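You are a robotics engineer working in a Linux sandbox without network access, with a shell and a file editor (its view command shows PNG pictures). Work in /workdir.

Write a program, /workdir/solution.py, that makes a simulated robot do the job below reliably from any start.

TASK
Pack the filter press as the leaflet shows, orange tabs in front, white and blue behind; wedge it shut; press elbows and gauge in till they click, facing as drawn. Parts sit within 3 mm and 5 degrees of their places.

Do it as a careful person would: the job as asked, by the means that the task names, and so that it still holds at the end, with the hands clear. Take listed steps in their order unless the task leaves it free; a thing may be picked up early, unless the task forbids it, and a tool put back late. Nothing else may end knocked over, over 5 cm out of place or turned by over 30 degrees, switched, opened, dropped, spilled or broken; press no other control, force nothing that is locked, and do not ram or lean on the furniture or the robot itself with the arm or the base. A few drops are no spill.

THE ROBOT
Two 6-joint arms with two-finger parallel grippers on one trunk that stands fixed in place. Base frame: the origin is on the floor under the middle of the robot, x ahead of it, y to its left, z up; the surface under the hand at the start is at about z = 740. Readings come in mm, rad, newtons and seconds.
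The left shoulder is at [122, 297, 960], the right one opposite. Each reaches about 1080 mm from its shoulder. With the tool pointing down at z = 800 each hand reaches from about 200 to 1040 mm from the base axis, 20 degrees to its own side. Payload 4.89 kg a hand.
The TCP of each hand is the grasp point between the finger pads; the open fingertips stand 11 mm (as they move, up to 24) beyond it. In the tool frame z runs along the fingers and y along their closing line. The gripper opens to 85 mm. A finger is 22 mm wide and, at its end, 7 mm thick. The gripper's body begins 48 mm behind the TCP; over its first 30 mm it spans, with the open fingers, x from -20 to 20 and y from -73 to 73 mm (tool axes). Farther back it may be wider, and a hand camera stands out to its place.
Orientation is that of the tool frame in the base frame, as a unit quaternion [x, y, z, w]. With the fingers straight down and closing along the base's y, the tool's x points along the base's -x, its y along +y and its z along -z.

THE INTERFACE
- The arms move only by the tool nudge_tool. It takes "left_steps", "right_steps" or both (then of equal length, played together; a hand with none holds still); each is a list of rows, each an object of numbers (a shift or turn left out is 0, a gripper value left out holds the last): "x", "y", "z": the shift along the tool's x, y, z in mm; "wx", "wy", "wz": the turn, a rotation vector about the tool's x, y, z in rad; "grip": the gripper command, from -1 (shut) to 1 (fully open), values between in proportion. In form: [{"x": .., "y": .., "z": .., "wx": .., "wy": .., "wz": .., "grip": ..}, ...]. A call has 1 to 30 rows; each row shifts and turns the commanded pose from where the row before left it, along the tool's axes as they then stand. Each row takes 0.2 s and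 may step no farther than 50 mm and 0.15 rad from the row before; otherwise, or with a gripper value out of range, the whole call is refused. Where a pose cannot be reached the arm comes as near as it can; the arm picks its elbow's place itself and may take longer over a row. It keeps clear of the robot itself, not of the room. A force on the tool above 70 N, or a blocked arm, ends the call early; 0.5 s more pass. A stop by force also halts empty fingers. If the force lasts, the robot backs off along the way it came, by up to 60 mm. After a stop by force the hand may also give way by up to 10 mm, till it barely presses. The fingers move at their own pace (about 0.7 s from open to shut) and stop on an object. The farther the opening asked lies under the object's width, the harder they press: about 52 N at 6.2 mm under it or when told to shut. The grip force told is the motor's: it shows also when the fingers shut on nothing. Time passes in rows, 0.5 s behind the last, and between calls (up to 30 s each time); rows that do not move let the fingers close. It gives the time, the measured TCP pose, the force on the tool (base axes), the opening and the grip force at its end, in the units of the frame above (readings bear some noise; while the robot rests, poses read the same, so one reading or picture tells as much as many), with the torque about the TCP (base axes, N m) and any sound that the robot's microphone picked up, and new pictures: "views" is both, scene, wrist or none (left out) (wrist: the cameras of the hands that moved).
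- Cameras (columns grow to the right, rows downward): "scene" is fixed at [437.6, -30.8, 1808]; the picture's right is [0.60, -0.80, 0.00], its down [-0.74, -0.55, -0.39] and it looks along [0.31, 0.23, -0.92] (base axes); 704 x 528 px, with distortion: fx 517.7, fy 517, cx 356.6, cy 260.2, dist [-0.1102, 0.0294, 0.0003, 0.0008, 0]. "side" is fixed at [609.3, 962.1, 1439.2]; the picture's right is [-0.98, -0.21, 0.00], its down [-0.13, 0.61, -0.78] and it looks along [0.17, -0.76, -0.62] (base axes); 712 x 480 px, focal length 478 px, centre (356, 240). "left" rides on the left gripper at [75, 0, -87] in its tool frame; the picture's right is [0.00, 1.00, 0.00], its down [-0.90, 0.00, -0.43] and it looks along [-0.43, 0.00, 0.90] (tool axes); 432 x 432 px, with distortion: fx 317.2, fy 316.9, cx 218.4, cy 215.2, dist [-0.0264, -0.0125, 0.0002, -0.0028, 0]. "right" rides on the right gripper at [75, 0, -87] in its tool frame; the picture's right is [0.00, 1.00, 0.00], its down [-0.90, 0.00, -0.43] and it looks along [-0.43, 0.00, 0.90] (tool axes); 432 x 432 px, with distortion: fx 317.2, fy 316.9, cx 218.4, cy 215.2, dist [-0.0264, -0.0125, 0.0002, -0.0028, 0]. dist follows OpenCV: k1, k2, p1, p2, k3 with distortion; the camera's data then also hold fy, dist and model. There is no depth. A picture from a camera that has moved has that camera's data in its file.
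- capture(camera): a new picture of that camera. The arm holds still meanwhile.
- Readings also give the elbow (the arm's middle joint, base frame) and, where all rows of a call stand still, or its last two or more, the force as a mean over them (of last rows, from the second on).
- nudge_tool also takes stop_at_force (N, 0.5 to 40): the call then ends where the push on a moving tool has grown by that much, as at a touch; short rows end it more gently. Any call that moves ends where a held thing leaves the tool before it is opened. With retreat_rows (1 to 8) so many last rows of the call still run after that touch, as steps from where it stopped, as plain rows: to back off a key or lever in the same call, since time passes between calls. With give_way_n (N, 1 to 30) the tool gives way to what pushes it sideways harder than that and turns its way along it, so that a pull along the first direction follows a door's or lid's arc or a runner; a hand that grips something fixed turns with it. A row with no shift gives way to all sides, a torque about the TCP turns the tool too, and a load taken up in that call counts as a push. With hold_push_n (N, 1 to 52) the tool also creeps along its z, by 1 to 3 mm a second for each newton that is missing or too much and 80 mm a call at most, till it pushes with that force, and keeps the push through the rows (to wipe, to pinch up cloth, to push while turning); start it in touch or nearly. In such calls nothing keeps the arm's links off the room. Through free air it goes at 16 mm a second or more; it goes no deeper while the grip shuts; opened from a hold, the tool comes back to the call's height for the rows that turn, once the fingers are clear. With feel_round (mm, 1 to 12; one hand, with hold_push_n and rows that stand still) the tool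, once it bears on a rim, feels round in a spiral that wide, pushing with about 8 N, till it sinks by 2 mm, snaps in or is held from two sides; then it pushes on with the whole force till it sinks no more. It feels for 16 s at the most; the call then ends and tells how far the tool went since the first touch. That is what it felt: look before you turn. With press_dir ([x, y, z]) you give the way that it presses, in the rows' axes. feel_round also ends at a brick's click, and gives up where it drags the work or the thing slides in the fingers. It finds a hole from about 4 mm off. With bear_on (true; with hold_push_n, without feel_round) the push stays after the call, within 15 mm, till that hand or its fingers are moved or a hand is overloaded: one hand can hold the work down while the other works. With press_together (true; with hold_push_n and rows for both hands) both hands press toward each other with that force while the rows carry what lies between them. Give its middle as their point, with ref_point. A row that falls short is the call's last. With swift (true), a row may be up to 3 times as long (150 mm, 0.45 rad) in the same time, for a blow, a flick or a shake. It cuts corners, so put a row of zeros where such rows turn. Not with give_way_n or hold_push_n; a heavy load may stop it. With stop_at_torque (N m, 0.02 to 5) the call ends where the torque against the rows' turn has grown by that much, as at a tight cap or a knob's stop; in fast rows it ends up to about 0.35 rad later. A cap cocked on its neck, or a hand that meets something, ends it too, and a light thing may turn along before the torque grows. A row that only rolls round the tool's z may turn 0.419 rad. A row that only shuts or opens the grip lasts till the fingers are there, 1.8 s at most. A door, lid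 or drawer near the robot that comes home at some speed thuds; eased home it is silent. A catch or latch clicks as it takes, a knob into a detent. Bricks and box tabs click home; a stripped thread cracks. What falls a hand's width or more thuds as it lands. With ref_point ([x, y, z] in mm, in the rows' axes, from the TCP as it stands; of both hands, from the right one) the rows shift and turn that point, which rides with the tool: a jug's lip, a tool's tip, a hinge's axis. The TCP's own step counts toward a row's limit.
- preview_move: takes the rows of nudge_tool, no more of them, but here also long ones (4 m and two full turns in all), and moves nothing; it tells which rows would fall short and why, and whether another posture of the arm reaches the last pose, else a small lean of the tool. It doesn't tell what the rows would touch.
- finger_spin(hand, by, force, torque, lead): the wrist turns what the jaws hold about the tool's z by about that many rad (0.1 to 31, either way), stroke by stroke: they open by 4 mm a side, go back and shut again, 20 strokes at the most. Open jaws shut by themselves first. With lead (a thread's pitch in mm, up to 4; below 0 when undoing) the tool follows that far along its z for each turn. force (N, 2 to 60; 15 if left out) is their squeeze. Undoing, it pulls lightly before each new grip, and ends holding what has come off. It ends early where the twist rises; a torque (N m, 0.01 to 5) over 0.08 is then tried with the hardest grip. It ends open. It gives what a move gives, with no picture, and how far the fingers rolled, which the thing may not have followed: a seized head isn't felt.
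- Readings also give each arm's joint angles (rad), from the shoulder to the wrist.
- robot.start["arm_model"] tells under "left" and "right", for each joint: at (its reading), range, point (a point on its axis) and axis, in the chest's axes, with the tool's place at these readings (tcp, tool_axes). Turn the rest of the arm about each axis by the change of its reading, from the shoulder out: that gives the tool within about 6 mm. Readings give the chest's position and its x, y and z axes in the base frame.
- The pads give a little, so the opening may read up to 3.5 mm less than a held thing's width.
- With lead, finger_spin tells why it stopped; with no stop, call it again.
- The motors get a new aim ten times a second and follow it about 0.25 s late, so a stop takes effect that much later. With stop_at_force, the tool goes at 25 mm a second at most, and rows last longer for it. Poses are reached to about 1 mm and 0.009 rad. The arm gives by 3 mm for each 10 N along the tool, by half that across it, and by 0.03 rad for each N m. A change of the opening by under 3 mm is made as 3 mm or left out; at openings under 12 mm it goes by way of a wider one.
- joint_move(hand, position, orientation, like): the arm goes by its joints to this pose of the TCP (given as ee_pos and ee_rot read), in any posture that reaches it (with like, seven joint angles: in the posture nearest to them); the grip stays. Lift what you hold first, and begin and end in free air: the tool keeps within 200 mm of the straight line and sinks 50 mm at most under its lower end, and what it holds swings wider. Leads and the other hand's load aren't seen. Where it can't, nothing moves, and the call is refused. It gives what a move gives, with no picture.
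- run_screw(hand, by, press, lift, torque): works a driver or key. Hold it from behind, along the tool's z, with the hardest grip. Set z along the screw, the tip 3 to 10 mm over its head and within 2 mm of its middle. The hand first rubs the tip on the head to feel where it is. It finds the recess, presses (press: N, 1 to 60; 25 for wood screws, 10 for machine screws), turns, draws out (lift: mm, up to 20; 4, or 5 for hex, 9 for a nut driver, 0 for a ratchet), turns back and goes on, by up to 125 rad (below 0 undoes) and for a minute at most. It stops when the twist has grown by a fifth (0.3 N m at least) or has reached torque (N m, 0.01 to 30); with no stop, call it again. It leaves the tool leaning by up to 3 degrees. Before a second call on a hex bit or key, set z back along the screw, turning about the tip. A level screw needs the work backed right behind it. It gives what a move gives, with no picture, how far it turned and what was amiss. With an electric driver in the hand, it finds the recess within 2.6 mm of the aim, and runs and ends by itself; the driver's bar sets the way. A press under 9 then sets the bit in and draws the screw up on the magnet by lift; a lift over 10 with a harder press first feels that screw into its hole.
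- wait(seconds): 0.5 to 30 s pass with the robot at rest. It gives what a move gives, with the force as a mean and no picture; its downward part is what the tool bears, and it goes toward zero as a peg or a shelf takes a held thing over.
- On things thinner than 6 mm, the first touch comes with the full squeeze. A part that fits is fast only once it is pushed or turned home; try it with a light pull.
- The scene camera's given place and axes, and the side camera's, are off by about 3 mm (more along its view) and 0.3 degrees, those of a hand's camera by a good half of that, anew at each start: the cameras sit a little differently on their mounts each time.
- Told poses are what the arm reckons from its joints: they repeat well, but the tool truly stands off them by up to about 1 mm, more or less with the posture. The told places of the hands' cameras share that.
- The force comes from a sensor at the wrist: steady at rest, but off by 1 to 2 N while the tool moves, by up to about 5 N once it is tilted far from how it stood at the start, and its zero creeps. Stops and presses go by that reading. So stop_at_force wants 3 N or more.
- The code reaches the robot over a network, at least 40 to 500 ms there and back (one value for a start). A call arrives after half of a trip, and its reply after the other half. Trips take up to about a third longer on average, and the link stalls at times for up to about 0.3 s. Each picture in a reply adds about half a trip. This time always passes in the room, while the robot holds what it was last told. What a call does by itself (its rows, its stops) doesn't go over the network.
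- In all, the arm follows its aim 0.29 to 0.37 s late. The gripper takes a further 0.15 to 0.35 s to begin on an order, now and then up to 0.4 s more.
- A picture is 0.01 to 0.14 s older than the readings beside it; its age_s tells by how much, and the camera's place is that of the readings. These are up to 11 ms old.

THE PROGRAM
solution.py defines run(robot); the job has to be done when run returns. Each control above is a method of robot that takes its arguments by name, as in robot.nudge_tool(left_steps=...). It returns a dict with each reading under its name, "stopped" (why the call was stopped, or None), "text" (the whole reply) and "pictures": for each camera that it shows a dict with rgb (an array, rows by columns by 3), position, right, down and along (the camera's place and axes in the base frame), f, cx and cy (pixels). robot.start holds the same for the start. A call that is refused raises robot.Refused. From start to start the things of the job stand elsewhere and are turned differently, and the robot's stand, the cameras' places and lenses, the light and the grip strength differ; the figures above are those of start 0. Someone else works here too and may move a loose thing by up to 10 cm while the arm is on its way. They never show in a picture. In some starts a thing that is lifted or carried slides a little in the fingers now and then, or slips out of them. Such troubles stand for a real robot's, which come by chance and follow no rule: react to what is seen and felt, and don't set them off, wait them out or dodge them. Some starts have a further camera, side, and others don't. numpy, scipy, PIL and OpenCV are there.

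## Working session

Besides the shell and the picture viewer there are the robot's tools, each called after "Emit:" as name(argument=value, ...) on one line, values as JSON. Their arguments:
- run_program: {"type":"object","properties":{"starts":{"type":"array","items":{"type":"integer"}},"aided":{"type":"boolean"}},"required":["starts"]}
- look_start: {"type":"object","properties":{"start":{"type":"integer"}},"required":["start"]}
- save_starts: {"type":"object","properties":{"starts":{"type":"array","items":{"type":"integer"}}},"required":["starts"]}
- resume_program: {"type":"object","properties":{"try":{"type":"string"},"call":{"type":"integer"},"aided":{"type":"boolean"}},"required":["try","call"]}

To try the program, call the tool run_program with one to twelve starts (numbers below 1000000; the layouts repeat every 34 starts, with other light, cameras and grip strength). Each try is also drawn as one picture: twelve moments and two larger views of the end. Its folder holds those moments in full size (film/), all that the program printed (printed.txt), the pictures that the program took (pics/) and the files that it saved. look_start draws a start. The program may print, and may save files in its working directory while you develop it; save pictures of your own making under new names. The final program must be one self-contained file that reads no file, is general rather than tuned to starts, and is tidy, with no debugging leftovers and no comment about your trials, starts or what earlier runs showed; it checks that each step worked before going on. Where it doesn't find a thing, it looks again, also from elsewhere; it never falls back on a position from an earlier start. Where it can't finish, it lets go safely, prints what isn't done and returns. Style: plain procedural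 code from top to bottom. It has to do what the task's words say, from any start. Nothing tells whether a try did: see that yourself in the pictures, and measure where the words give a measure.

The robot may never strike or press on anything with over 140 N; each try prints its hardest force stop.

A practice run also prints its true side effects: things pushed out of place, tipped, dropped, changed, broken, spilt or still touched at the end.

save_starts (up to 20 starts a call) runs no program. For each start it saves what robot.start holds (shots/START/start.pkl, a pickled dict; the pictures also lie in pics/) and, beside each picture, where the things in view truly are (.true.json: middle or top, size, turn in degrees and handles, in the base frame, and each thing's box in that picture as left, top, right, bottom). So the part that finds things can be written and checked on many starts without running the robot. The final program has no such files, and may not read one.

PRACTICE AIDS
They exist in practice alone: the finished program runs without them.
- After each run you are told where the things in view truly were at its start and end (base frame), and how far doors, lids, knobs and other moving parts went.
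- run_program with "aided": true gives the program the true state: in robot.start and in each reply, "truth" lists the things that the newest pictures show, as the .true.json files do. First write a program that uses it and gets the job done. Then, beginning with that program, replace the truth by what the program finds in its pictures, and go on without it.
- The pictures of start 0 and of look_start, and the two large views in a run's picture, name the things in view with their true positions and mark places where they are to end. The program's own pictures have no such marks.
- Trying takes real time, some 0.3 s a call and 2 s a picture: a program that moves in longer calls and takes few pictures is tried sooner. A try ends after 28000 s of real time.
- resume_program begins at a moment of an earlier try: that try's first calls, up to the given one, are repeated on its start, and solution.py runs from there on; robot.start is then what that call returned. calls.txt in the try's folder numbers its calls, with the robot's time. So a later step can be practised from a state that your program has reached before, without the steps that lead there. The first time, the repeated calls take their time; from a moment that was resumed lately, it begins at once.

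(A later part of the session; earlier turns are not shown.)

```bash
cd /workdir && cat src/p4_looking.py src/p5_planning.py
```

```text
# ---------------------------------------------------------------- looking

CELL = 5.0
CELLS = np.stack(np.meshgrid(np.arange(-200, 1500, CELL), np.arange(-1400, 1400, CELL), [0.0]), -1)[:, :, 0]
# What betrays a thing from afar: colour, height and size of its blot, and how far its middle may be from that.
BLOTS = {"stand": ("green", 60, 60, 160), "full frame rack": ("orange", 90, 50, 80),
         "full plate rack": ("blue", 90, 60, 90), "leaflet": ("white", 130, 70, 160), "bar": ("grey", 17, 18, 90),
         "red elbow": ("red", 10, 8, 20), "blue elbow": ("blue", 10, 8, 20), "gauge": ("black", 16, 12, 26)}
BLOTS.update({kind: (colour.replace("pale", "white"), 14, 22, 48) for kind, (colour, _, _) in PLATES.items()})
ROUGH, SURE = 0.36, 0.55


def calibrate(hand, shot):
    """Find how the hand's camera truly sits, from the edges of the open finger pads."""
    view = make_view(shot, np.ones(3), slack=0.01)
    view["pose"] = inv(state["tool"][hand]) @ view["pose"]
    results = []
    for offset in grid(4, 2, (X, Y, Z)):
        pads = new_thing("pad edges", shift(offset))
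        fit([pads], [view], (3, 3, 3, 0.01, 0.01, 0.01), view["pose"], (5, 4, 3, 2, 1.5))
        results.append((edge_share([pads], [view]), inv(pads["pose"]) @ view["pose"]))
    score, mount = ranked(results)[-1]
    if score > state["lens"][hand]["score"]:
        state["lens"][hand] = dict(view, score=score, pose=mount)


def photograph(camera):
    """What a camera sees, with the arms as they stand."""
    if camera in state["views"]:
        return state["views"][camera]
    shot = state["robot"].capture(camera=camera)["pictures"][camera]
    gains = state["gains"].setdefault(camera, [])
    gain = wood_gain(shot["rgb"])
    if gain is not None:
        gains.append(gain)
    view = make_view(shot, np.median(gains, axis=0) if gains else np.ones(3),
                     [gripper(state["tool"][hand], state["width"][hand]) for hand in HANDS], 0.4 if camera in HANDS else 2)
    if camera in HANDS:
        if state["width"][camera] >= 85 and state["lens"][camera]["score"] < 0.95:
            calibrate(camera, shot)
        view["pose"] = state["tool"][camera] @ state["lens"][camera]["pose"]
    state["views"][camera] = view
    return view


def look(points, distance, group=(), unlike=()):
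    """Take a picture with a free hand, from where it sees most of the points and unlike the views given."""
    target, options = (points.min(0) + points.max(0)) / 2, []
    points = points[::len(points) // 60 + 1]
    busy = [gripper(state["tool"][hand], state["width"][hand]) for hand in HANDS if state["held"][hand]]
    for hand in HANDS:
        if state["held"][hand]:
            continue
        lens = state["lens"][hand]
        aim = carry(lens["pose"], distance * unit(np.array([0, -0.2, 1])))
        sideways = np.cross(unit((target - state["arms"][hand]["points"][0]) * (1, 1, 0)), Z)
        leans = [turn(sideways, lean) for lean in (0, 18, 36, 50, -18)]
        leans += [turn(turn(Z, swing)[:3, :3] @ sideways, lean) for swing in (60, -60) for lean in (30, 50) if busy]
        tools = [lean @ turn(Z, yaw) @ turn(Y, 180) for lean in leans for yaw in range(0, 360, 30)]
        tools = [shift(target - carry(tool, aim)) @ tool for tool in tools]
        joints, reached, _ = solve_arm(hand, [state["aim"][hand], *tools])
        for index in np.flatnonzero(reached[1:] & (joints[1:, 2] > 0.3)):
            tool = tools[index]
            view = dict(lens, pose=tool @ lens["pose"], hands=[gripper(tool, 85), *busy])
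            ray = unit(target - view["pose"][:3, 3])
            cost = 1 + ray[2] - (2 + 2 * len(busy)) * in_sight(view, points, list(group)).mean()
            cost += sum(4 * max(0, ray @ unit(target - other["pose"][:3, 3]) - 0.75) for other in unlike)
            options.append((cost + 0.02 * abs(joints[1 + index] - joints[0]).sum(), hand, tool))
    for _, hand, tool in ranked(options):
        if clearance(hand, [tool], 85, others() + busy, None, busy[0]["pose"] if busy else None)[0] > 12:
            with contextlib.suppress(NoWay):
                travel(hand, tool, 85)
                return photograph(hand)
    raise NoWay("no camera gets a close view")


def more_views(part, views, count):
    """These views of a part and further ones from other sides, up to so many, as far as the hands can get them."""
    with contextlib.suppress(NoWay):
        while len(views) < count:
            views = [*views, look(carry(part["pose"], part["shape"]["hull"]), 150 + size_of(part), [part], views)]
    return views


def top_points(group):
    skin, _ = gather(group, "skin", "skin_colour")
    return skin[skin[:, 1, 2] > 0.5, 0]


def map_table(view):
    """Which cells belong to the table: the convex hull of the largest wooden patch."""
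    wood = colour_at(view, project(view, CELLS + Z * state["table"]), CHANNELS.index("wood")) > 0.5
    patches = cv2.morphologyEx(wood.astype(np.uint8), cv2.MORPH_OPEN, np.ones((5, 5), np.uint8))
    count, labels, sizes, _ = cv2.connectedComponentsWithStats(cv2.dilate(patches, np.ones((9, 9), np.uint8)))
    if count < 2:
        return None
    largest = patches * (labels == 1 + sizes[1:, cv2.CC_STAT_AREA].argmax())
    return cv2.fillConvexPoly(np.zeros_like(patches), cv2.convexHull(cv2.findNonZero(largest)), 1) > 0


def blots(view, kind, anywhere=False):
    """The likeliest spots for a thing, by its colour where no other thing explains that: on bare table, or anywhere."""
    colour, height, size, _ = BLOTS[kind]
    eye, points = view["pose"][:3, 3], CELLS + Z * (state["table"] + height)
    match = colour_at(view, project(view, points), CHANNELS.index(colour)) * state["top"]
    match[match < 0.2] = 0
    share, behind = first_hit(eye, points[match > 0], others() + view["hands"], 2 + 2 * view["slack"])
    own = {tint for tint, _, _ in COLOURS[colour]}
    unlike = np.array([bool(parts) and own.isdisjoint(tint for tint, _, _ in parts) for parts in COLOURS.values()])
    match[match > 0] *= (share == 1) | (anywhere & unlike[behind])
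    density = cv2.GaussianBlur(match, (0, 0), size / CELL)
    if size < 25:
        density -= cv2.GaussianBlur(match, (0, 0), 2.5 * size / CELL)
    spots = []
    while len(spots) < 3 and density.max() > 0.04:
        point = points.reshape(-1, 3)[density.argmax()]
        density[norm(points - point, axis=2) < 3 * size] = 0
        spots.append(eye + (point - eye) * first_hit(eye, point[None], others() if anywhere else [])[0] - Z * height)
    return spots


def rests(kind):
    """The poses in which a thing may rest on the table, with its middle over the origin."""
    if kind in PLATES:
        poses = [shift(Z * PLATES[kind][1] / 2) @ turn(Y, 90 * side) for side in (1, -1)]
    elif kind.endswith("elbow"):
        poses = [shift(Z * 8.4) @ turn(X, 90 * side) @ turn(Z, 8.5 * side) for side in (1, -1)]
    elif kind == "gauge":
        poses = [shift(Z * 8.6) @ turn(X, 90 * side) for side in (1, -1)]
    else:
        poses = [np.eye(4)]
    return [shift(-carry(pose, shape_of(kind)["middle"]) * (1, 1, 0)) @ pose for pose in poses]


def seek(thing, views, spot, reach):
    """Find a thing that rests near a spot on the table, however it is turned. Returns the agreement."""
    small = reach < 60
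    yaws = range(0, 180 if thing["kind"].endswith(("rack", "bar")) else 360, 15 if small else 6)
    thing["pose"] = np.eye(4)
    poses = [shift(spot) @ turn(Z, yaw) @ rest for rest in rests(thing["kind"]) for yaw in yaws]
    if thing["kind"] == "leaflet":
        poses = [pose for pose in poses if pose[:2, 1] @ unit(spot[:2]) > 0.5]
    return hunt([thing], views, poses, grid(reach, reach / (8 if small else 13)), LYING if small else STANDING, tries=5)


def overviews():
    """Views of the table: of the fixed cameras first, then of the hands, beginning where those saw nothing."""
    want = np.ones(CELLS.shape[:2], np.float32)
    for camera in ("scene", "side"):
        if camera in state["robot"].start["pictures"]:
            park_free_hands()
            view = photograph(camera)
            if state["top"] is None:
                state["top"] = map_table(view)
                if state["top"] is None:
                    raise Trouble("the table is not found")
            yield view
            if camera == "scene":
                want[state["top"]] -= 0.9 * in_sight(view, CELLS[state["top"]] + Z * (state["table"] + 8), [])
    want *= state["top"] & (np.minimum(*(norm((CELLS - arm["points"][0])[..., :2], axis=2) for arm in state["arms"].values())) < 1050)
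    for thing in others():
        local = carry(inv(thing["pose"]), CELLS + Z * state["table"])[..., :2]
        want[((local > thing["shape"]["low"][:2] - 10) & (local < thing["shape"]["high"][:2] + 10)).all(2)] *= 0.1
    for _ in range(10):
        spot = CELLS.reshape(-1, 3)[cv2.GaussianBlur(want, (0, 0), 70 / CELL).argmax()]
        distance = norm(CELLS - spot, axis=2)
        near = (distance < 170) & (want >= 0.5 * want[distance < 170].max())
        want[distance < 70] *= 0.2
        try:
            view = look(CELLS[near] + Z * (state["table"] + 8), 400)
        except NoWay:
            want[near] = 0
            continue
        yield view
        want[want > 0] *= 1 - 0.97 * in_sight(view, CELLS[want > 0] + Z * (state["table"] + 8), [])


def spot_in(view, thing):
    """The poses in which a view shows a thing well enough, best first."""
    found = []
    for spot in blots(view, thing["kind"]):
        found.append((seek(thing, [view], spot, BLOTS[thing["kind"]][3]), thing["pose"]))
        thing["pose"] = None
        if found[-1][0] > SURE + 0.15:
            break
    return [pose for score, pose in ranked(found)[::-1] if score > ROUGH]


def with_riders(thing):
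    """A stand or rack and all that sits in it."""
    return [thing] + [rider for rider in others(thing) if rider.get("on") is thing]


def swings(axes, angles):
    return [axes @ turn(Z, angle) @ inv(axes) for angle in angles]


def track(group, views, freedom, reach, axes=None, motions=(np.eye(4),)):
    """Correct the pose of things that are about where they are thought to be. Returns the agreement."""
    poses = [thing["pose"] for thing in group]
    axes = shift(middle(group[0])) if axes is None else axes
    fit(group, views, freedom, axes)
    score, fitted = agreement(group, views), [thing["pose"] for thing in group]
    if score < 0.8:
        put(group, poses)
        wide = hunt(group, views, motions, grid(reach, reach / 5, axes[:3, :2].T), freedom, axes, 2 + len(motions) // 10)
        if wide > score + 0.04:
            return wide
        put(group, fitted)
    return score


def hanging_axes(plate):
    return plate["pose"] @ shift((0, 0, 90))


def track_plate(plate, views):
    """Correct the pose of a hanging plate and see which side its tab is on."""
    results, before = [], plate["pose"]
    for yaw in (0, 180) if PLATES[plate["kind"]][2] else (0,):
        plate["pose"] = before @ turn(Z, yaw)
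        results.append((track([plate], views, HANGING, 10, hanging_axes(plate)) - yaw / 9000, plate["pose"]))
    score, plate["pose"] = ranked(results)[-1]
    return score


def unpack_rack(rack, views):
    """Tell the plates of a full rack apart, and how they hang."""
    kind = rack["kind"][5:]
    poses = [rack["pose"] @ shift((x, 0, 0)) for x in rack_slots(kind)]
    lug = [(x, y, 95) for x in (-3, 0, 3) for y in range(-48, 49, 4)]
    match = [{name: sum(colour_at(view, project(view, carry(pose, lug)), CHANNELS.index(PLATES[name][0])).mean()
                        for view in views) for name in RACKS[kind]} for pose in poses]
    order = max(set(itertools.permutations(RACKS[kind])), key=lambda names: sum(map(dict.get, match, names)))
    plates = [dict(new_thing(name, pose), on=rack) for name, pose in zip(order, poses)]
    rack.update(kind=kind, shape=shape_of(kind))
    world.extend(plates)
    for plate in plates * 2:
        track_plate(plate, views)
    usual = sum(plate["pose"][:3, 0] for plate in plates if PLATES[plate["kind"]][2])
    for plate in plates:
        if not PLATES[plate["kind"]][2] and plate["pose"][:3, 0] @ usual < 0:
            plate["pose"] = plate["pose"] @ turn(Z, 180)


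def inspect(thing):
    """Look at a roughly found thing from close by and correct its pose. Returns whether it is truly there."""
    group, kind = with_riders(thing), thing["kind"]
    size = size_of(thing)
    if kind == "leaflet":
        return True
    views = [look(top_points(group), 175 + 0.38 * size, group)]
    if size < 170:
        score = seek(thing, views, middle(thing) * (1, 1, 0) + Z * state["table"], 24)
    else:
        motions = swings(shift(middle(thing)), (0, -4, 4) + (180,) * (kind == "stand"))
        score = hunt(group, views, motions, grid(20, 4), STANDING, tries=2)
    if score < SURE - 0.1:
        return False
    if kind != "bar":
        views.append(look(top_points(group), 175 + 0.38 * size, group, views))
        fit(group, views, LYING if size < 170 else (10, 10, 4, 0.1, 0.1, 5))
    if agreement(group, views) < SURE:
        return False
    if kind == "stand":
        state["table"] = thing["pose"][2, 3]
    if kind.startswith("full"):
        unpack_rack(thing, views)
    thing["doubt"] = 0
    return True


def find(things):
    """Look for things all over the table, until they are all found or no view is left."""
    for view in overviews():
        guesses = []
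        for thing in things:
            if thing["pose"] is None:
                guesses.append((thing, spot_in(view, thing)))
                thing.update(pose=next(iter(guesses[-1][1]), None), doubt=15)
        for thing, poses in guesses:
            for thing["pose"] in poses:
                with contextlib.suppress(NoWay):
                    if inspect(thing):
                        break
            else:
                thing["pose"] = None
        if all(thing["pose"] is not None for thing in things):
            return


def locate(part, spot, reach):
    """Look from several sides whether a part lies near a spot, on the table or on other things."""
    region, views = spot + grid(reach, reach / 3), []
    for _ in range(2):
        views.append(look(region, 200 + 1.2 * reach, unlike=views))
    if rummage(part, views, spot + Z * 10, reach) < ROUGH:
        return False
    views = more_views(part, [], 3) or views
    rough, score = part["pose"], track([part], views, FREE, 6)
    fitted = part["pose"]
    if score < 0.8:
        better = rummage(part, views, carry(rough, part["shape"]["middle"]), size_of(part) / 4)
        score, part["pose"] = ranked([(score + 0.02, fitted), (better, part["pose"])])[-1]
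    return score > SURE


def find_part(part):
    """Look for a lost part: first where it was last, then wherever a view shows its colour."""
    first = [(np.minimum(part["last"], (np.inf, np.inf, state["table"] + 50)), 110)] if "last" in part else []
    later = ((spot, 15 + size_of(part) / 2) for view in overviews() for spot in blots(view, part["kind"], True))
    tried = []
    for spot, reach in itertools.chain(first, later):
        if all(norm(spot - other) > 30 for other in tried):
            tried.append(spot)
            with contextlib.suppress(Trouble):
                if locate(part, spot, reach):
                    part["doubt"] = 0
                    return
            part["pose"] = None
    raise Trouble(f"the {part['kind']} is not found")


def fixtures():
    return [thing for thing in others() if thing["kind"] in ("stand", "bar", *RACKS)]


def take_stock():
    """See where the stand, the racks and the bar are now, and how the plates hang in the stand."""
    for thing in fixtures():
        group, score = with_riders(thing), 0
        poses = [member["pose"] for member in group]
        with contextlib.suppress(NoWay):
            for reach, angles in ((120, range(-48, 49, 6)), (20, (0, -4, 4))):
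                before = thing["pose"]
                view = look(top_points(group), 175 + 0.38 * size_of(thing), group)
                fit(group, [view], STANDING)
                score, fitted = agreement(group, [view]), [member["pose"] for member in group]
                wide = hunt(group, [view], swings(shift(middle(thing)), angles), grid(reach, reach / 12), STANDING)
                if wide < score + 0.08:
                    put(group, fitted)
                score = max(score, wide)
                if sum(apart(before, thing["pose"])) < 10:
                    break
        if score < ROUGH:
            put(group, poses)
        elif thing["kind"] == "stand":
            for plate in group[1:]:
                before = plate["pose"]
                if plate["kind"] in PLATES and track([plate], [view], HANGING, 25, hanging_axes(plate)) < SURE:
                    plate["pose"] = before


def refresh(view):
    """Correct the poses of the stand, the racks and the bar, as far as a close view shows them."""
    for thing in fixtures():
        group = with_riders(thing)
        if in_sight(view, top_points(group), group).mean() > 0.15:
            poses, motions = [member["pose"] for member in group], swings(shift(middle(thing)), (0, -3, 3))
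            if track(group, [view], SETTLED, 10, None, motions) < 0.25:
                put(group, poses)
                if not state["stocked"]:
                    raise Mishap(f"the {thing['kind']} is not where it was")


def aligned(view):
    """The same view, with its camera's place corrected so that the stand in it is where it is thought to be."""
    group = with_riders(state["stand"])
    poses = [thing["pose"] for thing in group]
    fit(group, [view], (2, 2, 2, 0.1, 0.1, 0.2))
    correction = poses[0] @ inv(group[0]["pose"])
    put(group, poses)
    return dict(view, pose=correction @ view["pose"], hands=[dict(hand, pose=correction @ hand["pose"]) for hand in view["hands"]])


# ---------------------------------------------------------------- planning

BACK = shift((0, 0, -65))


def grip_sites(kind):
    """Where a part can be taken: point, closing line, way in, width, tilts, depths, side steps, cost, fit to seat it."""
    tilts = range(-45, 46, 15)
    if kind in PLATES:
        return [((0, PLATES[kind][2], 107), Y, -Z, 18, range(-90, 91, 10), (8, 5, 2), (0, 4, 8), 0, True),
                *(((0, 0, 55), Y, side * X, 70, range(-75, 76, 15), (5, 2), (0,), 0.5, False) for side in (1, -1)),
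                *(((0, y, 86), X, -Z, PLATES[kind][1], range(-120, 121, 15), (12, 4), (0,), 1.5, False) for y in (-30, 30))]
    rolled = [turn(Z, roll + side)[:3, :3] for roll in (0, 8.5, -8.5, 20, -20) for side in (0, 180)]
    sites = [((0, 0, 3), roll @ X, roll @ Y, 17, tilts, (6.5, 4.5, 3), (0, 3, 6), 0, False) for roll in rolled]
    if kind == "gauge":
        rims = [turn(Y, swing)[:3, :3] @ roll for swing in (0, 30, -30, 55, -55) for roll in rolled[:2]]
        return sites + [((0, 0, 35), Y, -Z, 16.4, tilts, (6, 0), (0,), 0, True),
                        *(((0, 0, 35), rim @ X, rim @ Y, 43.4, tilts, (6, 3), (0, 5), 1, False) for rim in rims)]
    return sites + [((0, 0, 20), Y, -Z, 16.8, tilts, (8, 6, 4), (0,), 0, True),
                    *(((0, 0, 9), Z, roll @ Y, 35.3, tilts, (6, 3), (0, 5), 1, False) for roll in rolled[:6])]


@functools.cache
def grasps_of(kind):
    """All ways to hold a part: the tool's pose in the part's frame, with width, opening and cost."""
    shape, grasps = shape_of(kind), []
    for point, closing, inward, width, tilts, depths, asides, cost, seats in grip_sites(kind):
        fingers = gripper(None, width + 4)["shape"]["hull"]
        fingers = fingers[fingers[:, 2] > -65]
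        for tilt, deep, aside in itertools.product(tilts, depths, {side * step for step in asides for side in (1, -1)}):
            pose = pointing(inward, closing, point) @ turn(Y, tilt) @ shift((aside, 0, deep - fingertip(width)))
            if depth(shape, carry(pose, fingers)).min() > 0.8:
                price = cost + 0.25 * (depths[0] - deep) + 0.07 * abs(aside)
                grasps += [dict(pose=pose @ turn(Z, flip), width=width, opening=min(85, width + spare), seats=seats,
                                cost=price + (13 - spare) * 0.15) for flip in (0, 180) for spare in (13, 7)]
    return grasps


def rise_of(kind):
    """How far a part is lifted, and from how high it is let down."""
    return 110 if kind in PLATES else 45


def reachable(hand, kind, pose, grasps, slack=1.0):
    """Those grasps that a hand reaches with the part in this pose, each with its cost there."""
    tools = pose @ np.array([grasp["pose"] for grasp in grasps])
    lean = np.degrees(np.arccos(np.clip(-tools[:, 2, 2], -1, 1)))
    tips = np.array([[(x, y * (grasp["width"] / 2 + 7), fingertip(grasp["width"]), 1) for x in (-8, 8) for y in (-1, 1)]
                     for grasp in grasps])
    keep = np.flatnonzero((lean < 62) & ((tips * tools[:, None, 2]).sum(2).min(1) > state["table"] + 1))
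    if len(keep) == 0:
        return []
    tools = tools[keep]
    joints, reached, _ = zip(*(solve_arm(hand, poses) for poses in (tools, tools @ BACK, shift(Z * rise_of(kind)) @ tools)))
    bend = np.min(joints, axis=0)[:, 2]
    reached = np.all(reached, axis=0) & (bend > 0.22 + 0.14 * slack)
    stretch = np.clip(0.7 - bend, 0, 1) + np.clip(abs(joints[0][:, 5]) - 2.6, 0, 1)
    costs = (lean[keep] / 28) ** 2 + 2 * stretch + 0.08 * abs(joints[0][:, 5])
    return [(grasps[i]["cost"] + cost, grasps[i]) for i, cost, fine in zip(keep, costs, reached) if fine]


def has_room(hand, part, pose, grasp, slack=1.0):
    """Whether the hand can come, close, lift, lower, open and leave with the part in this pose."""
    tool, things = pose @ grasp["pose"], others(part)
    lifted = [shift(Z * share * rise_of(part["kind"])) @ tool for share in (0, 0.3, 1)]
    backed = [tool @ shift(BACK[:3, 3] * share) for share in (0, 0.25, 0.6, 1)]
    return (clearance(hand, backed, grasp["opening"], things).min() > slack
            and clearance(hand, lifted, grasp["width"], things).min() > slack)


def seating_grasps(hand, part, goal):
    """The best few grasps with which a hand can seat a part."""
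    options = reachable(hand, part["kind"], goal, [grasp for grasp in grasps_of(part["kind"]) if grasp["seats"]])
    options = (option for option in ranked(options) if has_room(hand, part, goal, option[1]))
    return list(itertools.islice(options, 24))


def can_place(hand, part, pose, grasp, slack):
    return bool(reachable(hand, part["kind"], pose, [grasp], slack)) and has_room(hand, part, pose, grasp, slack)


def hands_fit(giver, taker, slack=1.5):
    """Whether one hand can take a part from the other with these grasps, and the other can leave."""
    if not -0.7 < giver["pose"][:3, 2] @ taker["pose"][:3, 2] < 0.7:
        return False
    for still, moving in ((giver, taker), (taker, giver)):
        hull = gripper(None, moving["opening"])["shape"]["hull"]
        for share in (0, 0.3, 0.65):
            points = carry(inv(still["pose"]) @ moving["pose"] @ shift(BACK[:3, 3] * share), hull)
            if (depth(gripper(None, still["width"])["shape"], points) - np.clip(-0.08 * hull[:, 2], 0, 8)).min() < slack:
                return False
    return True


def free_spots(part):
    """Spots of bare table, best first: far from things, farther from the table's edges, near both arms and the stand."""
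    bare = state["top"].copy()
    for thing in others(part):
        local = carry(inv(thing["pose"]), CELLS + Z * middle(thing)[2])
        bare &= ((local < thing["shape"]["low"]) | (local > thing["shape"]["high"])).any(2)
    room, inland = (cv2.distanceTransform(cells.astype(np.uint8), cv2.DIST_L2, 5) * CELL for cells in (bare, state["top"]))
    far = np.maximum(*(norm((CELLS - arm["points"][0])[..., :2], axis=2) for arm in state["arms"].values()))
    detour = norm((CELLS - carry(state["stand"]["pose"], SEATS[-1][1]))[..., :2], axis=2)
    merit = np.minimum(room, 70) + 0.6 * np.minimum(inland, 180) - 0.3 * np.maximum(far - 760, 0) - 0.15 * detour
    merit[room < 35] = -np.inf
    spots = []
    while len(spots) < 14 and np.isfinite(merit.max()):
        spots.append(CELLS.reshape(-1, 3)[merit.argmax()] + Z * state["table"])
        merit[norm((CELLS - spots[-1])[..., :2], axis=2) < 60] = -np.inf
    return spots


def meeting_pose(hand, part, giver, taker):
    """A pose of the part, best low over bare table, in which this hand can give it to the other; or None."""
    ours, theirs = giver["pose"][:3, 2], taker["pose"][:3, 2]
    upright = inv(pointing(-unit(ours + theirs), unit(ours - theirs), part["shape"]["middle"]))
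    across = unit((state["arms"][OTHER[hand]]["points"][0] - state["arms"][hand]["points"][0]) * (1, 1, 0))
    spots = free_spots(part) + [middle(state["stand"]) * (1, 1, 0) + Z * state["table"]]
    leans = [(abs(yaw) + abs(lean), turn(Z, yaw) @ pointing(Z, across, (0, 0, 0)) @ turn(Y, lean) @ upright)
             for yaw in (0, 20, -20, 40, -40) for lean in (0, 20, -20, 40, -40)]
    options = [(index * 10 + cost + height / 2, shift(spot + Z * height) @ pose)
               for index, spot in enumerate(spots) for height in (80, 120, 160, 200, 260) for cost, pose in leans]
    poses = np.array([pose for _, pose in ranked(options)])
    for who, grasp in ((hand, giver), (OTHER[hand], taker)):
        for back in (np.eye(4), BACK):
            if len(poses):
                joints, reached, _ = solve_arm(who, poses @ grasp["pose"] @ back)
                poses = poses[reached & (joints[:, 2] > 0.55) & (abs(joints[:, 5]) < 2.75)]
    things, load = others(part), carry(inv(giver["pose"]), part["shape"]["hull"])
    for pose in poses[:300]:
        ours, theirs = pose @ giver["pose"], pose @ taker["pose"]
        if (clearance(hand, [ours, ours @ BACK], 40, things, load, theirs).min() > 15
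                and clearance(OTHER[hand], [theirs, theirs @ BACK], 40, things, None, ours).min() > 15):
            return pose
    return None


def taking_grasp(giver, options, slack=1.5):
    """The best of the seating grasps that goes with the giver's, with its cost; or None."""
    return next((option for option in options if hands_fit(giver, option[1], slack)), None)


def picks(parts):
    """All ways to pick up one of the parts, best first."""
    options = [(cost, hand, part, grasp) for part in parts for hand in HANDS
               for cost, grasp in reachable(hand, part["kind"], part["pose"], grasps_of(part["kind"]))]
    return ranked(options)


def pick_to_seat(parts, goal):
    """Hand, part and grasp of the best pick that leads to the seat, at once or through the other hand; or None."""
    options, plans = picks(parts), []
    for cost, hand, part, grasp in options:
        if plans and cost > ranked(plans)[0][0] - 0.1:
            break
        if grasp["seats"]:
            there = reachable(hand, part["kind"], goal, [grasp])
            if there and has_room(hand, part, part["pose"], grasp) and has_room(hand, part, goal, grasp):
                plans.append((cost + there[0][0] - grasp["cost"], hand, part, grasp))
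    if not plans:
        seating = {hand: seating_grasps(OTHER[hand], parts[0], goal) for hand in HANDS}
        for cost, hand, part, grasp in options:
            if not seating[hand] or plans and cost + seating[hand][0][0] > ranked(plans)[0][0]:
                continue
            taker = has_room(hand, part, part["pose"], grasp) and taking_grasp(grasp, seating[hand], 2.5)
            if taker and (not plans or cost + taker[0] < plans[-1][0]) and meeting_pose(hand, part, grasp, taker[1]) is not None:
                plans.append((cost + taker[0], hand, part, grasp))
    return ranked(plans)[0][1:] if plans else None


def resting_places(hand, part, grasps, slack):
    """Where the hand can put the part down, best first: a rack or None for bare table, the pose, and one of the grasps."""
    slots = [(rack, [rack["pose"] @ shift((x, 0, 0)) @ turn(Z, yaw) for yaw in (0, 180)])
             for rack in others() if rack["kind"] in RACKS and part["kind"] in PLATES for x in rack_slots(rack["kind"])]
    spots = [(None, [shift(spot) @ turn(Z, yaw) @ rest for rest in rests(part["kind"]) for yaw in range(0, 360, 30)])
             for spot in free_spots(part)]
    for rack, poses in slots + spots:
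        options = [(ranked(reachable(hand, part["kind"], shift(Z * 2) @ pose, grasps, slack)), pose) for pose in poses]
        for _, there, pose in ranked((there[0][0], there, pose) for there, pose in options if there)[:4]:
            hull = carry(pose, part["shape"]["hull"]) + Z * 12
            if gaps(hull, np.zeros(len(hull)), others(part, rack)).min() > 8:
                fitting = (grasp for _, grasp in there[:40] if has_room(hand, part, shift(Z * 2) @ pose, grasp, slack))
                yield from ((rack, pose, grasp) for grasp in itertools.islice(fitting, 1))


def best_rest(hand, part, grasps, goal, slack):
    """The first resting place from which the part can go on to its seat; or None."""
    for rack, pose, grasp in itertools.islice(resting_places(hand, part, grasps, slack), 30):
        now, part["pose"] = part["pose"], pose
        onward = pick_to_seat([part], goal)
        part["pose"] = now
        if onward:
            return rack, pose, grasp
    return None


def pick_to_rest(parts, goal):
    """Hand, part and grasp of a pick that leads to a better resting place, else of the best pick; or None."""
    options = [(hand, part, grasp) for _, hand, part, grasp in picks(parts) if has_room(hand, part, part["pose"], grasp)]
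    for hand in dict.fromkeys(option[0] for option in options):
        part = next(part for who, part, _ in options if who == hand)
        rest = best_rest(hand, part, [grasp for who, one, grasp in options if who == hand and one is part], goal, 1.5)
        if rest:
            return hand, part, rest[2]
    return options[0] if options else None
```

```bash
cd /workdir && cat src/p2_vision.py; cat tmp/dev_log.py tmp/dev_fit.py tmp/lg.sh
```

```text
# ---------------------------------------------------------------- pictures

# How far a fit may shift a thing along three axes and turn it about them.
STANDING = (10, 10, 0.5, 0.1, 0.1, 5)
SETTLED = (3, 3, 0.3, 0.05, 0.05, 1)
LYING = (10, 10, 0.5, 2, 2, 10)
HANGING = (5, 3, 1, 1, 3, 3)
PLUGGED = (1, 1, 4, 1, 1, 10)
FREE = (5, 5, 5, 8, 8, 8)


def project(view, points):
    local = (points - view["pose"][:3, 3]) @ view["pose"][:3, :3]
    x, y = (np.clip(local[..., i] / np.maximum(local[..., 2], 1), -1.3, 1.3) for i in (0, 1))
    k1, k2, p1, p2, k3 = view["dist"]
    r = x * x + y * y
    scale = 1 + r * (k1 + r * (k2 + r * k3))
    return np.stack([x * scale + 2 * p1 * x * y + p2 * (r + 2 * x * x),
                     y * scale + 2 * p2 * x * y + p1 * (r + 2 * y * y)], -1) * view["focal"] + view["centre"]


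def colour_at(view, pixels, channel):
    """How well the pixels match a colour, 0 to 1; nothing matches outside the picture."""
    pixels = np.clip(pixels + 0.5, 0, view["size"] - 1).astype(int)
    return view["colours"][pixels[..., 1], pixels[..., 0], channel]


def tints(rgb):
    red, green, blue = np.moveaxis(rgb, -1, 0)
    return (red - green) / (red + green + 15), (green - blue) / (green + blue + 15)


def wood_gain(rgb):
    """The gain for each channel that gives the table its usual colour."""
    pixels = cv2.blur(rgb, (5, 5))[::4, ::4].reshape(-1, 3).astype(float)
    tint = np.column_stack(tints(pixels))
    centre = np.array(TINTS["wood"][:2])
    for reach in (0.13, 0.08, 0.05, 0.04):
        wooden = (norm(tint - centre, axis=1) < reach) & (pixels.mean(1) > 50)
        if wooden.mean() < 0.03:
            return None
        centre = np.median(tint[wooden], axis=0)
    return np.array([185, 145, 85]) / np.percentile(pixels[wooden], 65, axis=0)


def make_view(picture, gain, hands=(), slack=0.3):
    """A picture with its camera, the colour of each pixel and the hands that may hide something in it."""
    rgb = cv2.GaussianBlur((picture["rgb"] * gain).astype(np.float32), (0, 0), 0.7)
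    burnt = picture["rgb"].min(2) > 240
    rgb[burnt] = rgb[burnt].mean(1, keepdims=True)
    redness, yellowness = tints(rgb)
    light = rgb.mean(2)
    match = {name: np.exp(-((redness - a) ** 2 + (yellowness - b) ** 2 / 2) / (2 * width ** 2))
             for name, (a, b, width) in TINTS.items()}
    total = sum(match.values()) + 0.02
    channels = [sum((match[name] * np.clip(np.minimum(light - dark, bright - light) / 20 + 0.5, 0, 1)
                     for name, dark, bright in parts), 0 * total) / total for parts in COLOURS.values()]
    colours = np.pad(np.stack(channels, -1)[1:-1, 1:-1], ((1, 1), (1, 1), (0, 0)))
    return dict(pose=pointing(picture["along"], picture["down"], picture["position"]), colours=colours,
                focal=np.array([picture["f"], picture.get("fy", picture["f"])]), centre=(picture["cx"], picture["cy"]),
                dist=picture.get("dist", np.zeros(5)), size=np.array(rgb.shape[1::-1]), hands=list(hands), slack=slack,
                lab=cv2.cvtColor(np.clip(rgb / 300, 0, 1), cv2.COLOR_RGB2Lab))


def first_hit(eye, points, things, grow=-0.3):
    """At which share of its way the ray to each point meets one of the things (1 if it does not), and which colour."""
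    share, colour = np.ones(len(points)), np.full(len(points), CHANNELS.index("wood"))
    for thing in things:
        shape, local = thing["shape"], inv(thing["pose"])
        origin = carry(local, eye)
        rays = carry(local, points) - origin + 1e-9
        walls = (shape["low"] - abs(grow) - origin) / rays, (shape["high"] + abs(grow) - origin) / rays
        near = np.flatnonzero(np.minimum(*walls).max(1).clip(0) < np.minimum(np.maximum(*walls).min(1), share))
        if len(near):
            slope = rays[near] @ shape["planes"][:, :3].T + 1e-12
            cross = (grow - shape["planes"] @ np.r_[origin, 1]) / slope
            enter = np.maximum.reduceat(np.where(slope < 0, cross, 0), shape["first"], 1).clip(0)
            enter[enter >= np.minimum.reduceat(np.where(slope > 0, cross, 1), shape["first"], 1)] = 1
            nearer = enter.min(1) < share[near]
            share[near[nearer]], colour[near[nearer]] = enter[nearer].min(1), shape["colours"][enter[nearer].argmin(1)]
    return share, colour


def hidden(eye, points, things, grow=-0.3):
    """Which of the points lie behind or in one of the things."""
    return first_hit(eye, points, things, grow)[0] < 1


def in_sight(view, points, group):
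    pixels = project(view, points)
    seen = (pixels > 4).all(1) & (pixels < view["size"] - 5).all(1)
    eye = view["pose"][:3, 3]
    seen[seen] = ~hidden(eye, points[seen], group + others(*group) + view["hands"])
    return seen


def gather(group, samples, colours):
    """The edge or skin samples of some things in the base frame, and their colours."""
    rows = [thing["shape"][samples] @ thing["pose"][:3, :3].T for thing in group]
    for row, thing in zip(rows, group):
        row[:, 0] += thing["pose"][:3, 3]
    return np.concatenate(rows), np.concatenate([thing["shape"][colours] for thing in group])


def thinned(keep, colour, most):
    """The same choice of samples, but not many more than so many of each colour."""
    counts = np.bincount(colour[keep], minlength=len(CHANNELS))
    return keep & (np.arange(len(keep)) * 0.618 % 1 * counts[colour] < most)


def visible_skin(view, group):
    skin, colour = gather(group, "skin", "skin_colour")
    keep = (unit(view["pose"][:3, 3] - skin[:, 0]) * skin[:, 1]).sum(1) > 0.25
    keep = thinned(keep & (colour != CHANNELS.index("plain")), colour, 200)
    keep[keep] = in_sight(view, skin[keep, 0], group)
    return skin[keep, 0], colour[keep]


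def visible_edges(view, group):
    """Points, tangents and colours of the edges in sight, and the way out of the outline where they lie on it."""
    edges, colour = gather(group, "edges", "edge_colour")
    sight = unit(view["pose"][:3, 3] - edges[:, 0])
    facing = (edges[:, 2:] * sight[:, None]).sum(2) > 0
    outline = facing[:, 0] != facing[:, 1]
    keep = outline | (facing[:, 0] & np.concatenate([thing["shape"]["sharp"] for thing in group]))
    keep[keep] = in_sight(view, edges[keep, 0], group)
    outward = unit(np.cross(edges[:, 1], sight))
    outward *= (np.sign((outward * (edges[:, 2] + edges[:, 3])).sum(1)) * outline)[:, None]
    return edges[keep, 0], edges[keep, 1], colour[keep], outward[keep]


def find_edges(view, points, tangents, colour, reach):
    """For each edge sample: how far off the picture's edge lies, across which direction, and how clear it is."""
    pixels = project(view, points)
    along = unit(project(view, points + tangents) - pixels)
    across = along[:, ::-1] * (-1, 1)
    offsets = np.arange(-np.ceil(reach) - 2, np.ceil(reach) + 2.1, 0.5)
    line = pixels[:, None] + offsets[:, None] * across[:, None]
    profile = sum(cv2.remap(view["lab"], (line + i * along[:, None]).astype(np.float32), None, cv2.INTER_LINEAR,
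                            borderMode=cv2.BORDER_REPLICATE) for i in (-1, 0, 1)) / 3
    slope = norm(profile[:, 2:] - profile[:, :-2], axis=2)
    before, here, after = slope[:, 2:-4], slope[:, 3:-3], slope[:, 4:-2]
    match = colour_at(view, line, colour[:, None])
    own = np.maximum(match[:, :-8], match[:, 8:]) + abs(match[:, :-8] - match[:, 8:])
    merit = np.sqrt(here) * (here >= before) * (here > after) * (0.4 + own)
    merit *= np.exp(-0.5 * (offsets[4:-4] / (0.8 * reach)) ** 2)
    best = np.arange(len(points)), merit.argmax(1)
    before, here, after = before[best], here[best], after[best]
    gap = offsets[4:-4][best[1]] + np.clip(0.25 * (before - after) / np.minimum(before - 2 * here + after, -1e-6), -1, 1)
    return gap, across, np.clip((here - 0.8) / 3, 0, 1) * (merit[best] > 0)


def put(group, poses, motion=np.eye(4)):
    for thing, pose in zip(group, poses):
        thing["pose"] = motion @ pose


def fit(group, views, freedom, axes=None, reaches=(7, 5, 3.5, 2.5, 2, 1.5, 1.5)):
    """Move the things as one, so that their edges lie on those in the views.

    freedom tells how far they may shift along and turn about the axes: by default the base's, in their middle.
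    """
    axes = shift(middle(group[0])) if axes is None else axes
    prior = np.r_[freedom, np.repeat([view["slack"] for view in views], 2)] ** -2.0
    values, motion, poses = np.zeros(len(prior)), np.eye(4), [thing["pose"] for thing in group]
    for index, reach in enumerate(reaches):
        if index % 3 == 0:
            samples, sampled_at = [visible_edges(view, group) for view in views], motion
        since = motion @ inv(sampled_at)
        slopes, gaps, weights = [], [], []
        for i, (view, (points, tangents, colour, _)) in enumerate(zip(views, samples)):
            if len(points) == 0:
                continue
            sideways = view["pose"][:3, :2]
            points = carry(since, points) + sideways @ values[6 + 2 * i:8 + 2 * i]
            gap, across, weight = find_edges(view, points, tangents @ since[:3, :3].T, colour, reach)
            pull = np.stack([((project(view, points + 0.1 * axis) - project(view, points)) * across).sum(1)
                             for axis in (X, Y, Z)], 1) / 0.1
            slope = np.zeros((len(points), len(prior)))
            slope[:, :3] = pull @ axes[:3, :3]
            slope[:, 3:6] = np.radians(np.cross(points - carry(axes, values[:3]), pull)) @ axes[:3, :3]
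            slope[:, 6 + 2 * i:8 + 2 * i] = pull @ sideways
            slopes.append(slope), gaps.append(gap), weights.append(weight)
        if not slopes:
            return
        slope, gap, weight = np.vstack(slopes), np.concatenate(gaps), np.concatenate(weights)
        change = np.zeros(len(prior))
        for scale in (1.0, 0.6, 0.4, 0.3, 0.3, 0.3):
            trust = weight / (1 + ((gap - slope @ change) / (scale * reach)) ** 2) ** 2 / 4
            change = np.linalg.solve(slope.T * trust @ slope + np.diag(prior), slope.T @ (trust * gap) - prior * values)
        values += change
        motion = axes @ shift(values[:3]) @ turn(values[3:6], 1) @ inv(axes)
        put(group, poses, motion)


def edge_share(group, views):
    """The share of the things' outline that lies on edges in the views."""
    hits = []
    for view in views:
        points, tangents, colour, outward = visible_edges(view, group)
        outline = outward.any(1)
        if outline.any():
            gap, _, weight = find_edges(view, points[outline], tangents[outline], colour[outline], 2.5)
            hits += list(weight * np.clip(1.6 - abs(gap) / 1.25, 0, 1))
    return np.mean(hits) if len(hits) >= 10 else 0.0


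def colour_share(group, views):
    """The share of the things' skin that shows its own colour in the views."""
    hits = []
    for view in views:
        points, colour = visible_skin(view, group)
        hits += list(colour_at(view, project(view, points), colour))
    return np.mean(hits) if len(hits) >= 5 else 0.0


def agreement(group, views):
    """How well the views bear out the things' poses, 0 to 1."""
    return np.sqrt(edge_share(group, views) * colour_share(group, views))


def colour_scores(view, group, offsets, blur):
    """For each offset of the things: how well their colours fill their outline and end at it."""
    inside, colour = visible_skin(view, group)
    if len(inside) < 5:
        return np.zeros(len(offsets))
    weight = np.bincount(colour)[colour] ** -0.5
    score = colour_at(view, project(view, inside + offsets[:, None]), colour) @ (weight / weight.sum())
    points, _, colour, outward = visible_edges(view, group)
    eye = view["pose"][:3, 3]
    halo = points + outward * blur
    keep = thinned(outward.any(1) & ~hidden(eye, eye + 3 * (halo - eye), group), colour, 80)
    if keep.any():
        score -= 0.6 * colour_at(view, project(view, halo[keep] + offsets[:, None]), colour[keep]).mean(1)
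    return score


def grid(reach, spacing, axes=(X, Y)):
    line = np.arange(-(reach // spacing), reach // spacing + 1) * spacing
    offsets = np.array(list(itertools.product(line, repeat=len(axes)))) @ np.array(axes)
    return offsets[norm(offsets, axis=1) <= reach * 1.1]


def hunt(group, views, motions, offsets, freedom, axes=None, tries=3):
    """Try the things at each motion and offset, fit the likeliest ones and keep the best. Returns its agreement."""
    poses = [thing["pose"] for thing in group]
    blur = 2 + np.sort(norm(offsets, axis=1))[1] / 2
    guesses = []
    for motion in motions:
        put(group, poses, motion)
        scores = sum(colour_scores(view, group, offsets, blur) for view in views)
        guesses.append((-scores.max(), shift(offsets[scores.argmax()]) @ motion))
    results = []
    for _, motion in ranked(guesses)[:tries]:
        put(group, poses, motion)
        fit(group, views, freedom, axes)
        results.append((agreement(group, views), group[0]["pose"] @ inv(poses[0])))
    score, motion = ranked(results)[-1]
    put(group, poses, motion)
    return score


def evidence(view, part, target, radius, count=130):
    """A small picture around a target. For each pixel: how far away the known things are, and how much
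    it speaks for each colour rather than for what those things usually look like."""
    eye = view["pose"][:3, 3]
    ahead = unit(target - eye)
    camera = pointing(ahead, unit(np.cross(ahead, view["pose"][:3, 0])), eye)
    line = np.linspace(-radius, radius, count) / norm(target - eye)
    rays = np.stack(np.meshgrid(line, line, [1.0]), -1).reshape(-1, 3) @ camera[:3, :3].T
    length = (eye[2] - state["table"]) / np.maximum(-rays[:, 2], 0.05)
    ends = eye + rays * length[:, None]
    share, behind = first_hit(eye, ends, others(part) + view["hands"])
    pixels = project(view, ends)
    inside = (pixels > 1).all(1) & (pixels < view["size"] - 2).all(1)
    match = colour_at(view, pixels, slice(None))
    usual = np.zeros_like(match)
    for colour in set(behind[inside]):
        usual[behind == colour] = match[inside & (behind == colour)].mean(0)
    usual = usual.clip(0.05, 0.7)
    odds = np.log((0.3 + 0.4 * match) / (usual * match + (1 - usual) * (1 - match))) * inside[:, None]
    return inv(camera), line, (share * length).reshape(count, count), odds.reshape(count, count, -1)


def likely_poses(part, views, spot, reach):
    """Poses of a part near a spot that explain the colours in the views, found by trial and selection."""
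    shape, size, random = part["shape"], size_of(part), np.random.default_rng(0)
    maps = [evidence(view, part, spot, reach + size / 2) for view in views]
    chosen = np.linspace(0, len(shape["skin"]) - 1, 200).astype(int)
    points, normals = shape["skin"][chosen, 0] - shape["middle"], shape["skin"][chosen, 1]

    def merit(turns, places, samples=slice(None)):
        total = 0
        for to_camera, line, distance, odds in maps:
            axes = (to_camera[:3, :3] @ turns).transpose(0, 2, 1)
            centres = carry(to_camera, places)[:, None]
            local = points[samples] @ axes + centres
            facing = (-(normals[samples] @ axes) * unit(centres)).sum(2).clip(0)
            cells = np.rint((local[..., :2] / local[..., 2:] - line[0]) / (line[1] - line[0])).clip(0, len(line) - 1)
            column, row = np.moveaxis(cells.astype(int), -1, 0)
            seen = local[..., 2] < distance[row, column] + 2
            total += (facing * seen * odds[row, column, shape["skin_colour"][chosen][samples]]).sum(1)
        return total

    turns = Rotation.random(24000, random_state=0).as_matrix()
    places = spot + random.uniform(-reach, reach, (len(turns), 3))
    places[:, 2] = state["table"] + abs(places[:, 2] - state["table"])
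    best = np.argsort(-merit(turns, places, slice(None, None, 5)))[:1200]
    for scale in np.geomspace(1, 0.15, 6):
        turns, places = turns[best], places[best]
        scores = merit(turns, places)
        for _ in range(min(60, 9000 // len(scores))):
            sway = random.normal(0, scale, (len(scores), 6)) * random.uniform(0.1, 1, (len(scores), 1))
            new_turns, new_places = Rotation.from_rotvec(0.7 * sway[:, :3]).as_matrix() @ turns, places + size / 7 * sway[:, 3:]
            new_scores = merit(new_turns, new_places)
            better = new_scores > scores
            turns[better], places[better], scores[better] = new_turns[better], new_places[better], new_scores[better]
        best = np.argsort(-scores)[:len(scores) * 3 // 5]
    poses = []
    for index in best:
        pose = pointing(turns[index, :, 2], turns[index, :, 1], places[index]) @ shift(-shape["middle"])
        if all(sum(apart(pose, other, shape["middle"])) > 18 for other in poses):
            poses.append(pose)
    return poses[:14]


def rummage(part, views, spot, reach):
    """Find a part near a spot, however it lies. Returns its agreement, less a fine for sticking in other things."""
    results = []
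    for part["pose"] in likely_poses(part, views, spot, reach):
        for _ in range(2):
            fit([part], views, FREE)
        hull = carry(part["pose"], part["shape"]["hull"])
        sunk = -gaps(hull, np.zeros(len(hull)), others(part)).min()
        results.append((agreement([part], views) - 0.02 * max(sunk - 3, 0), part["pose"]))
    score, part["pose"] = ranked(results)[-1]
    return score




# ---- development logging (not part of the final program)
import pickle as _pk, time as _tm, traceback as _tb
_D = dict(call=0, depth=0, views={}, n=0, truth={})
_F = open("log.txt", "w")
def _log(*a):
    print(f"[{_D['call']:3d} {_D.get('t', 0):5.0f}s {_tm.process_time():4.0f}c]" + " " * _D["depth"], *a, file=_F, flush=True)
def _r(v, n=1): return np.round(np.asarray(v, float), n).tolist()
def _p(T): return None if T is None else f"{_r(T[:3,3])} yaw {np.degrees(np.arctan2(T[1,0],T[0,0])):.1f} z {_r(T[:3,2],2)}"
def _s(a):
    if isinstance(a, dict): return a.get("kind") or (f"grasp(w{a['width']} o{a['opening']} c{a['cost']:.1f})" if "opening" in a else f"v{a.get('id')}")
    if isinstance(a, np.ndarray): return _p(a) if a.shape == (4, 4) else (_r(a) if a.size < 5 else "pts")
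    if isinstance(a, (list, tuple)): return "[" + ",".join(str(_s(x)) for x in a[:3]) + "]"
    return round(a, 2) if isinstance(a, float) else a
class _Robot:
    def __init__(self, r): self.r, self.start, self.Refused = r, r.start, r.Refused
    def _t(self, rep):
        _D["t"] = rep.get("t", _D.get("t", 0))
        if rep.get("truth"): _D["truth"][_D["call"]] = rep["truth"]
    def capture(self, **k):
        rep = self.r.capture(**k); _D["call"] += 1; self._t(rep); return rep
    def nudge_tool(self, **k):
        rep = self.r.nudge_tool(**k); _D["call"] += 1; self._t(rep); h = "left" if "left_steps" in k else "right"
        extra = [l for l in rep["text"].split("\n") if not l.startswith(("left_", "right_", "chest", "t:", "left joints", "right joints", "truth"))]
        _log(" >", h, len(k[h + "_steps"]), {a: b for a, b in k.items() if not a.endswith(("steps", "dir"))} or "", rep[h + "_ee_pos"], "F", rep[h + "_ft_force"], "w", rep[h + "_width"], *[e[:260] for e in extra])
        return rep
def _snap(tag, group, views, score):
    _D["n"] += 1
    _D.setdefault("fits", []).append(dict(n=_D["n"], tag=tag, score=score, views=[v.get("id") for v in views], group=[next((i for i, t in enumerate(world) if t is g), None) for g in group],
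        world=[(t["kind"], t["pose"]) for t in world]))
    return _D["n"]
def _wrap(name):
    f = globals()[name]
    def g(*a, **k):
        _log(name, *[_s(x) for x in a]); _D["depth"] += 1
        try:
            r = f(*a, **k)
        except Trouble as e:
            _log("!!", e); raise
        finally:
            _D["depth"] -= 1
        if r is not None and name != "look": _log(" =", _s(r))
        return r
    globals()[name] = g
def _wrapfit(name):
    f = globals()[name]
    def g(x, views, *a, **k):
        grp = x if isinstance(x, list) else [x]; before = grp[0]["pose"]; r = f(x, views, *a, **k); P = grp[0]["pose"]
        d = "" if before is None or P is None else f"moved {_r(inv(before)[:3,:3] @ (carry(P, grp[0]['shape']['middle']) - carry(before, grp[0]['shape']['middle'])))} {_r(np.degrees(rotation_vector(inv(before) @ P)))}"
        _log(f"#{_snap(name, grp, views, r)}", name, grp[0]["kind"], _s(views), _s(r), d, "->", _p(P)); return r
    globals()[name] = g
_photograph, _run = photograph, run
def photograph(camera):
    v = _photograph(camera)
    if "id" in v: return v
    v["id"] = _D["call"]
    _D["views"][v["id"]] = dict({k: v[k] for k in ("pose", "focal", "centre", "dist", "size", "slack")}, camera=camera, gain=np.median(state["gains"][camera], axis=0) if state["gains"][camera] else np.ones(3),
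        tools=dict(state["tool"]), widths=dict(state["width"]))
    _log("photo", camera); return v
for _n in "inspect find take hand_over put_down hang press_in install check adjust look lower close_on pick_to_seat pick_to_rest find_part locate take_stock final_check".split():
    if _n in globals(): _wrap(_n)
for _n in "track seek unpack_rack rummage".split():
    if _n in globals(): _wrapfit(_n)
_agreement = agreement
def agreement(group, views):
    r = _agreement(group, views)
    if _tb.extract_stack(limit=2)[0].name == "inspect": _log(f"#{_snap('inspect', group, views, r)}", "agreement", group[0]["kind"], _s(views), _s(r), _p(group[0]["pose"]))
    return r
import io as _io, zlib as _zl
class _Pk(_pk.Pickler):
    def persistent_id(self, o):
        return next((t["kind"] for t in world if t["shape"] is o), None) if isinstance(o, dict) else None
def _save():
    st = {k: v for k, v in state.items() if k not in ("robot", "reply", "views")}
    st["lens"] = {h: {k: v for k, v in l.items() if k not in ("colours", "lab")} for h, l in st["lens"].items()}
    b = _io.BytesIO(); _Pk(b).dump((st, world, _D.get("seat"))); _D.setdefault("saves", {})[_D["call"]] = _zl.compress(b.getvalue())
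_advance, _find_part, _install, _check, _aligned = advance, find_part, install, check, aligned
def advance(kind, seat):
    _save(); return _advance(kind, seat)
def find_part(part):
    _save(); return _find_part(part)
def install(kind, seat):
    _D["seat"] = seat; _install(kind, seat)
def check(part):
    r = _check(part); e = inv(seat_pose(part)) @ part["pose"]
    _log("   misfit", part["kind"], _r(carry(e, part["shape"]["middle"]) - part["shape"]["middle"]), _r(np.degrees(rotation_vector(e))), part["clicked"])
    return r
def aligned(view):
    r = _aligned(view); _log("   aligned", _s(view), _r(carry(r["pose"] @ inv(view["pose"]), middle(state["stand"])) - middle(state["stand"])))
    r["id"] = view["id"] + 1000 * (1 + sum(k % 1000 == view["id"] and k > 999 for k in _D["views"])); _D["views"][r["id"]] = dict(_D["views"][view["id"]], pose=r["pose"])
    return r
def run(robot):
    try:
        _run(_Robot(robot))
    finally:
        _log("end", {h: round(state["lens"][h]["score"], 2) for h in HANDS})
        _D["top"] = state["top"]
        print(" ".join(f"{t['kind'][0]}{misfit(t)[0]:.1f}/{misfit(t)[1]:.1f}" + "*" * t["tries"] for _, seat in SEATS for t in [part_for(seat)] if t and t["pose"] is not None))
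        _pk.dump(_D, open("dev.pkl", "wb"))
# test: fittings only; the first press of each elbow is made with a yaw error
SEATS = SEATS[-3:]
_hover = hover
def hover(hand, part, base, place):
    _hover(hand, part, base, place)
    if part["kind"] == "red elbow" and not _D.get("once") and base is state["stand"]:
        _D["once"] = 1; part["pose"] = part["pose"] @ turn(Z, 9); hold(hand, part)
_push = push_down
def push_down(hand, **o):
    if state["held"][hand] and state["held"][hand][0]["kind"] != "red elbow" and not o: return
    _push(hand, **o)
#!/bin/bash
# lg.sh RUN:START FROMCALL TOCALL [width]
r=${1%:*}; s=${1#*:}; f=$(printf "/workdir/runs/%03d_start%s/log.txt" $r $s)
awk -v a=$2 -v b=$3 '{c=substr($0,2,index($0,"]"))+0; if(c>=a&&c<=b)print}' $f | sed -E 's/^\[ *([0-9]+) +[0-9]+s +[0-9]+c\] */\1 /; s/; the commanded pose.*//; s/stopped in row ([0-9]+) \([a-z]+ hand\):/STOP\1/; s/the force on the tool changed by as much as was asked/force/; s/the (left|right) tool went since the first touch:/went/; s/'"'"'//g; s/stop_at_force/saf/; s/ -> .* z \[.*\]$//; s/it sank and bears again, or is held from two sides/sank/' | grep -v "^[0-9]* photo\|^[0-9]* look pts\|track bar\|rack \[" | cut -c1-${4:-170}
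```

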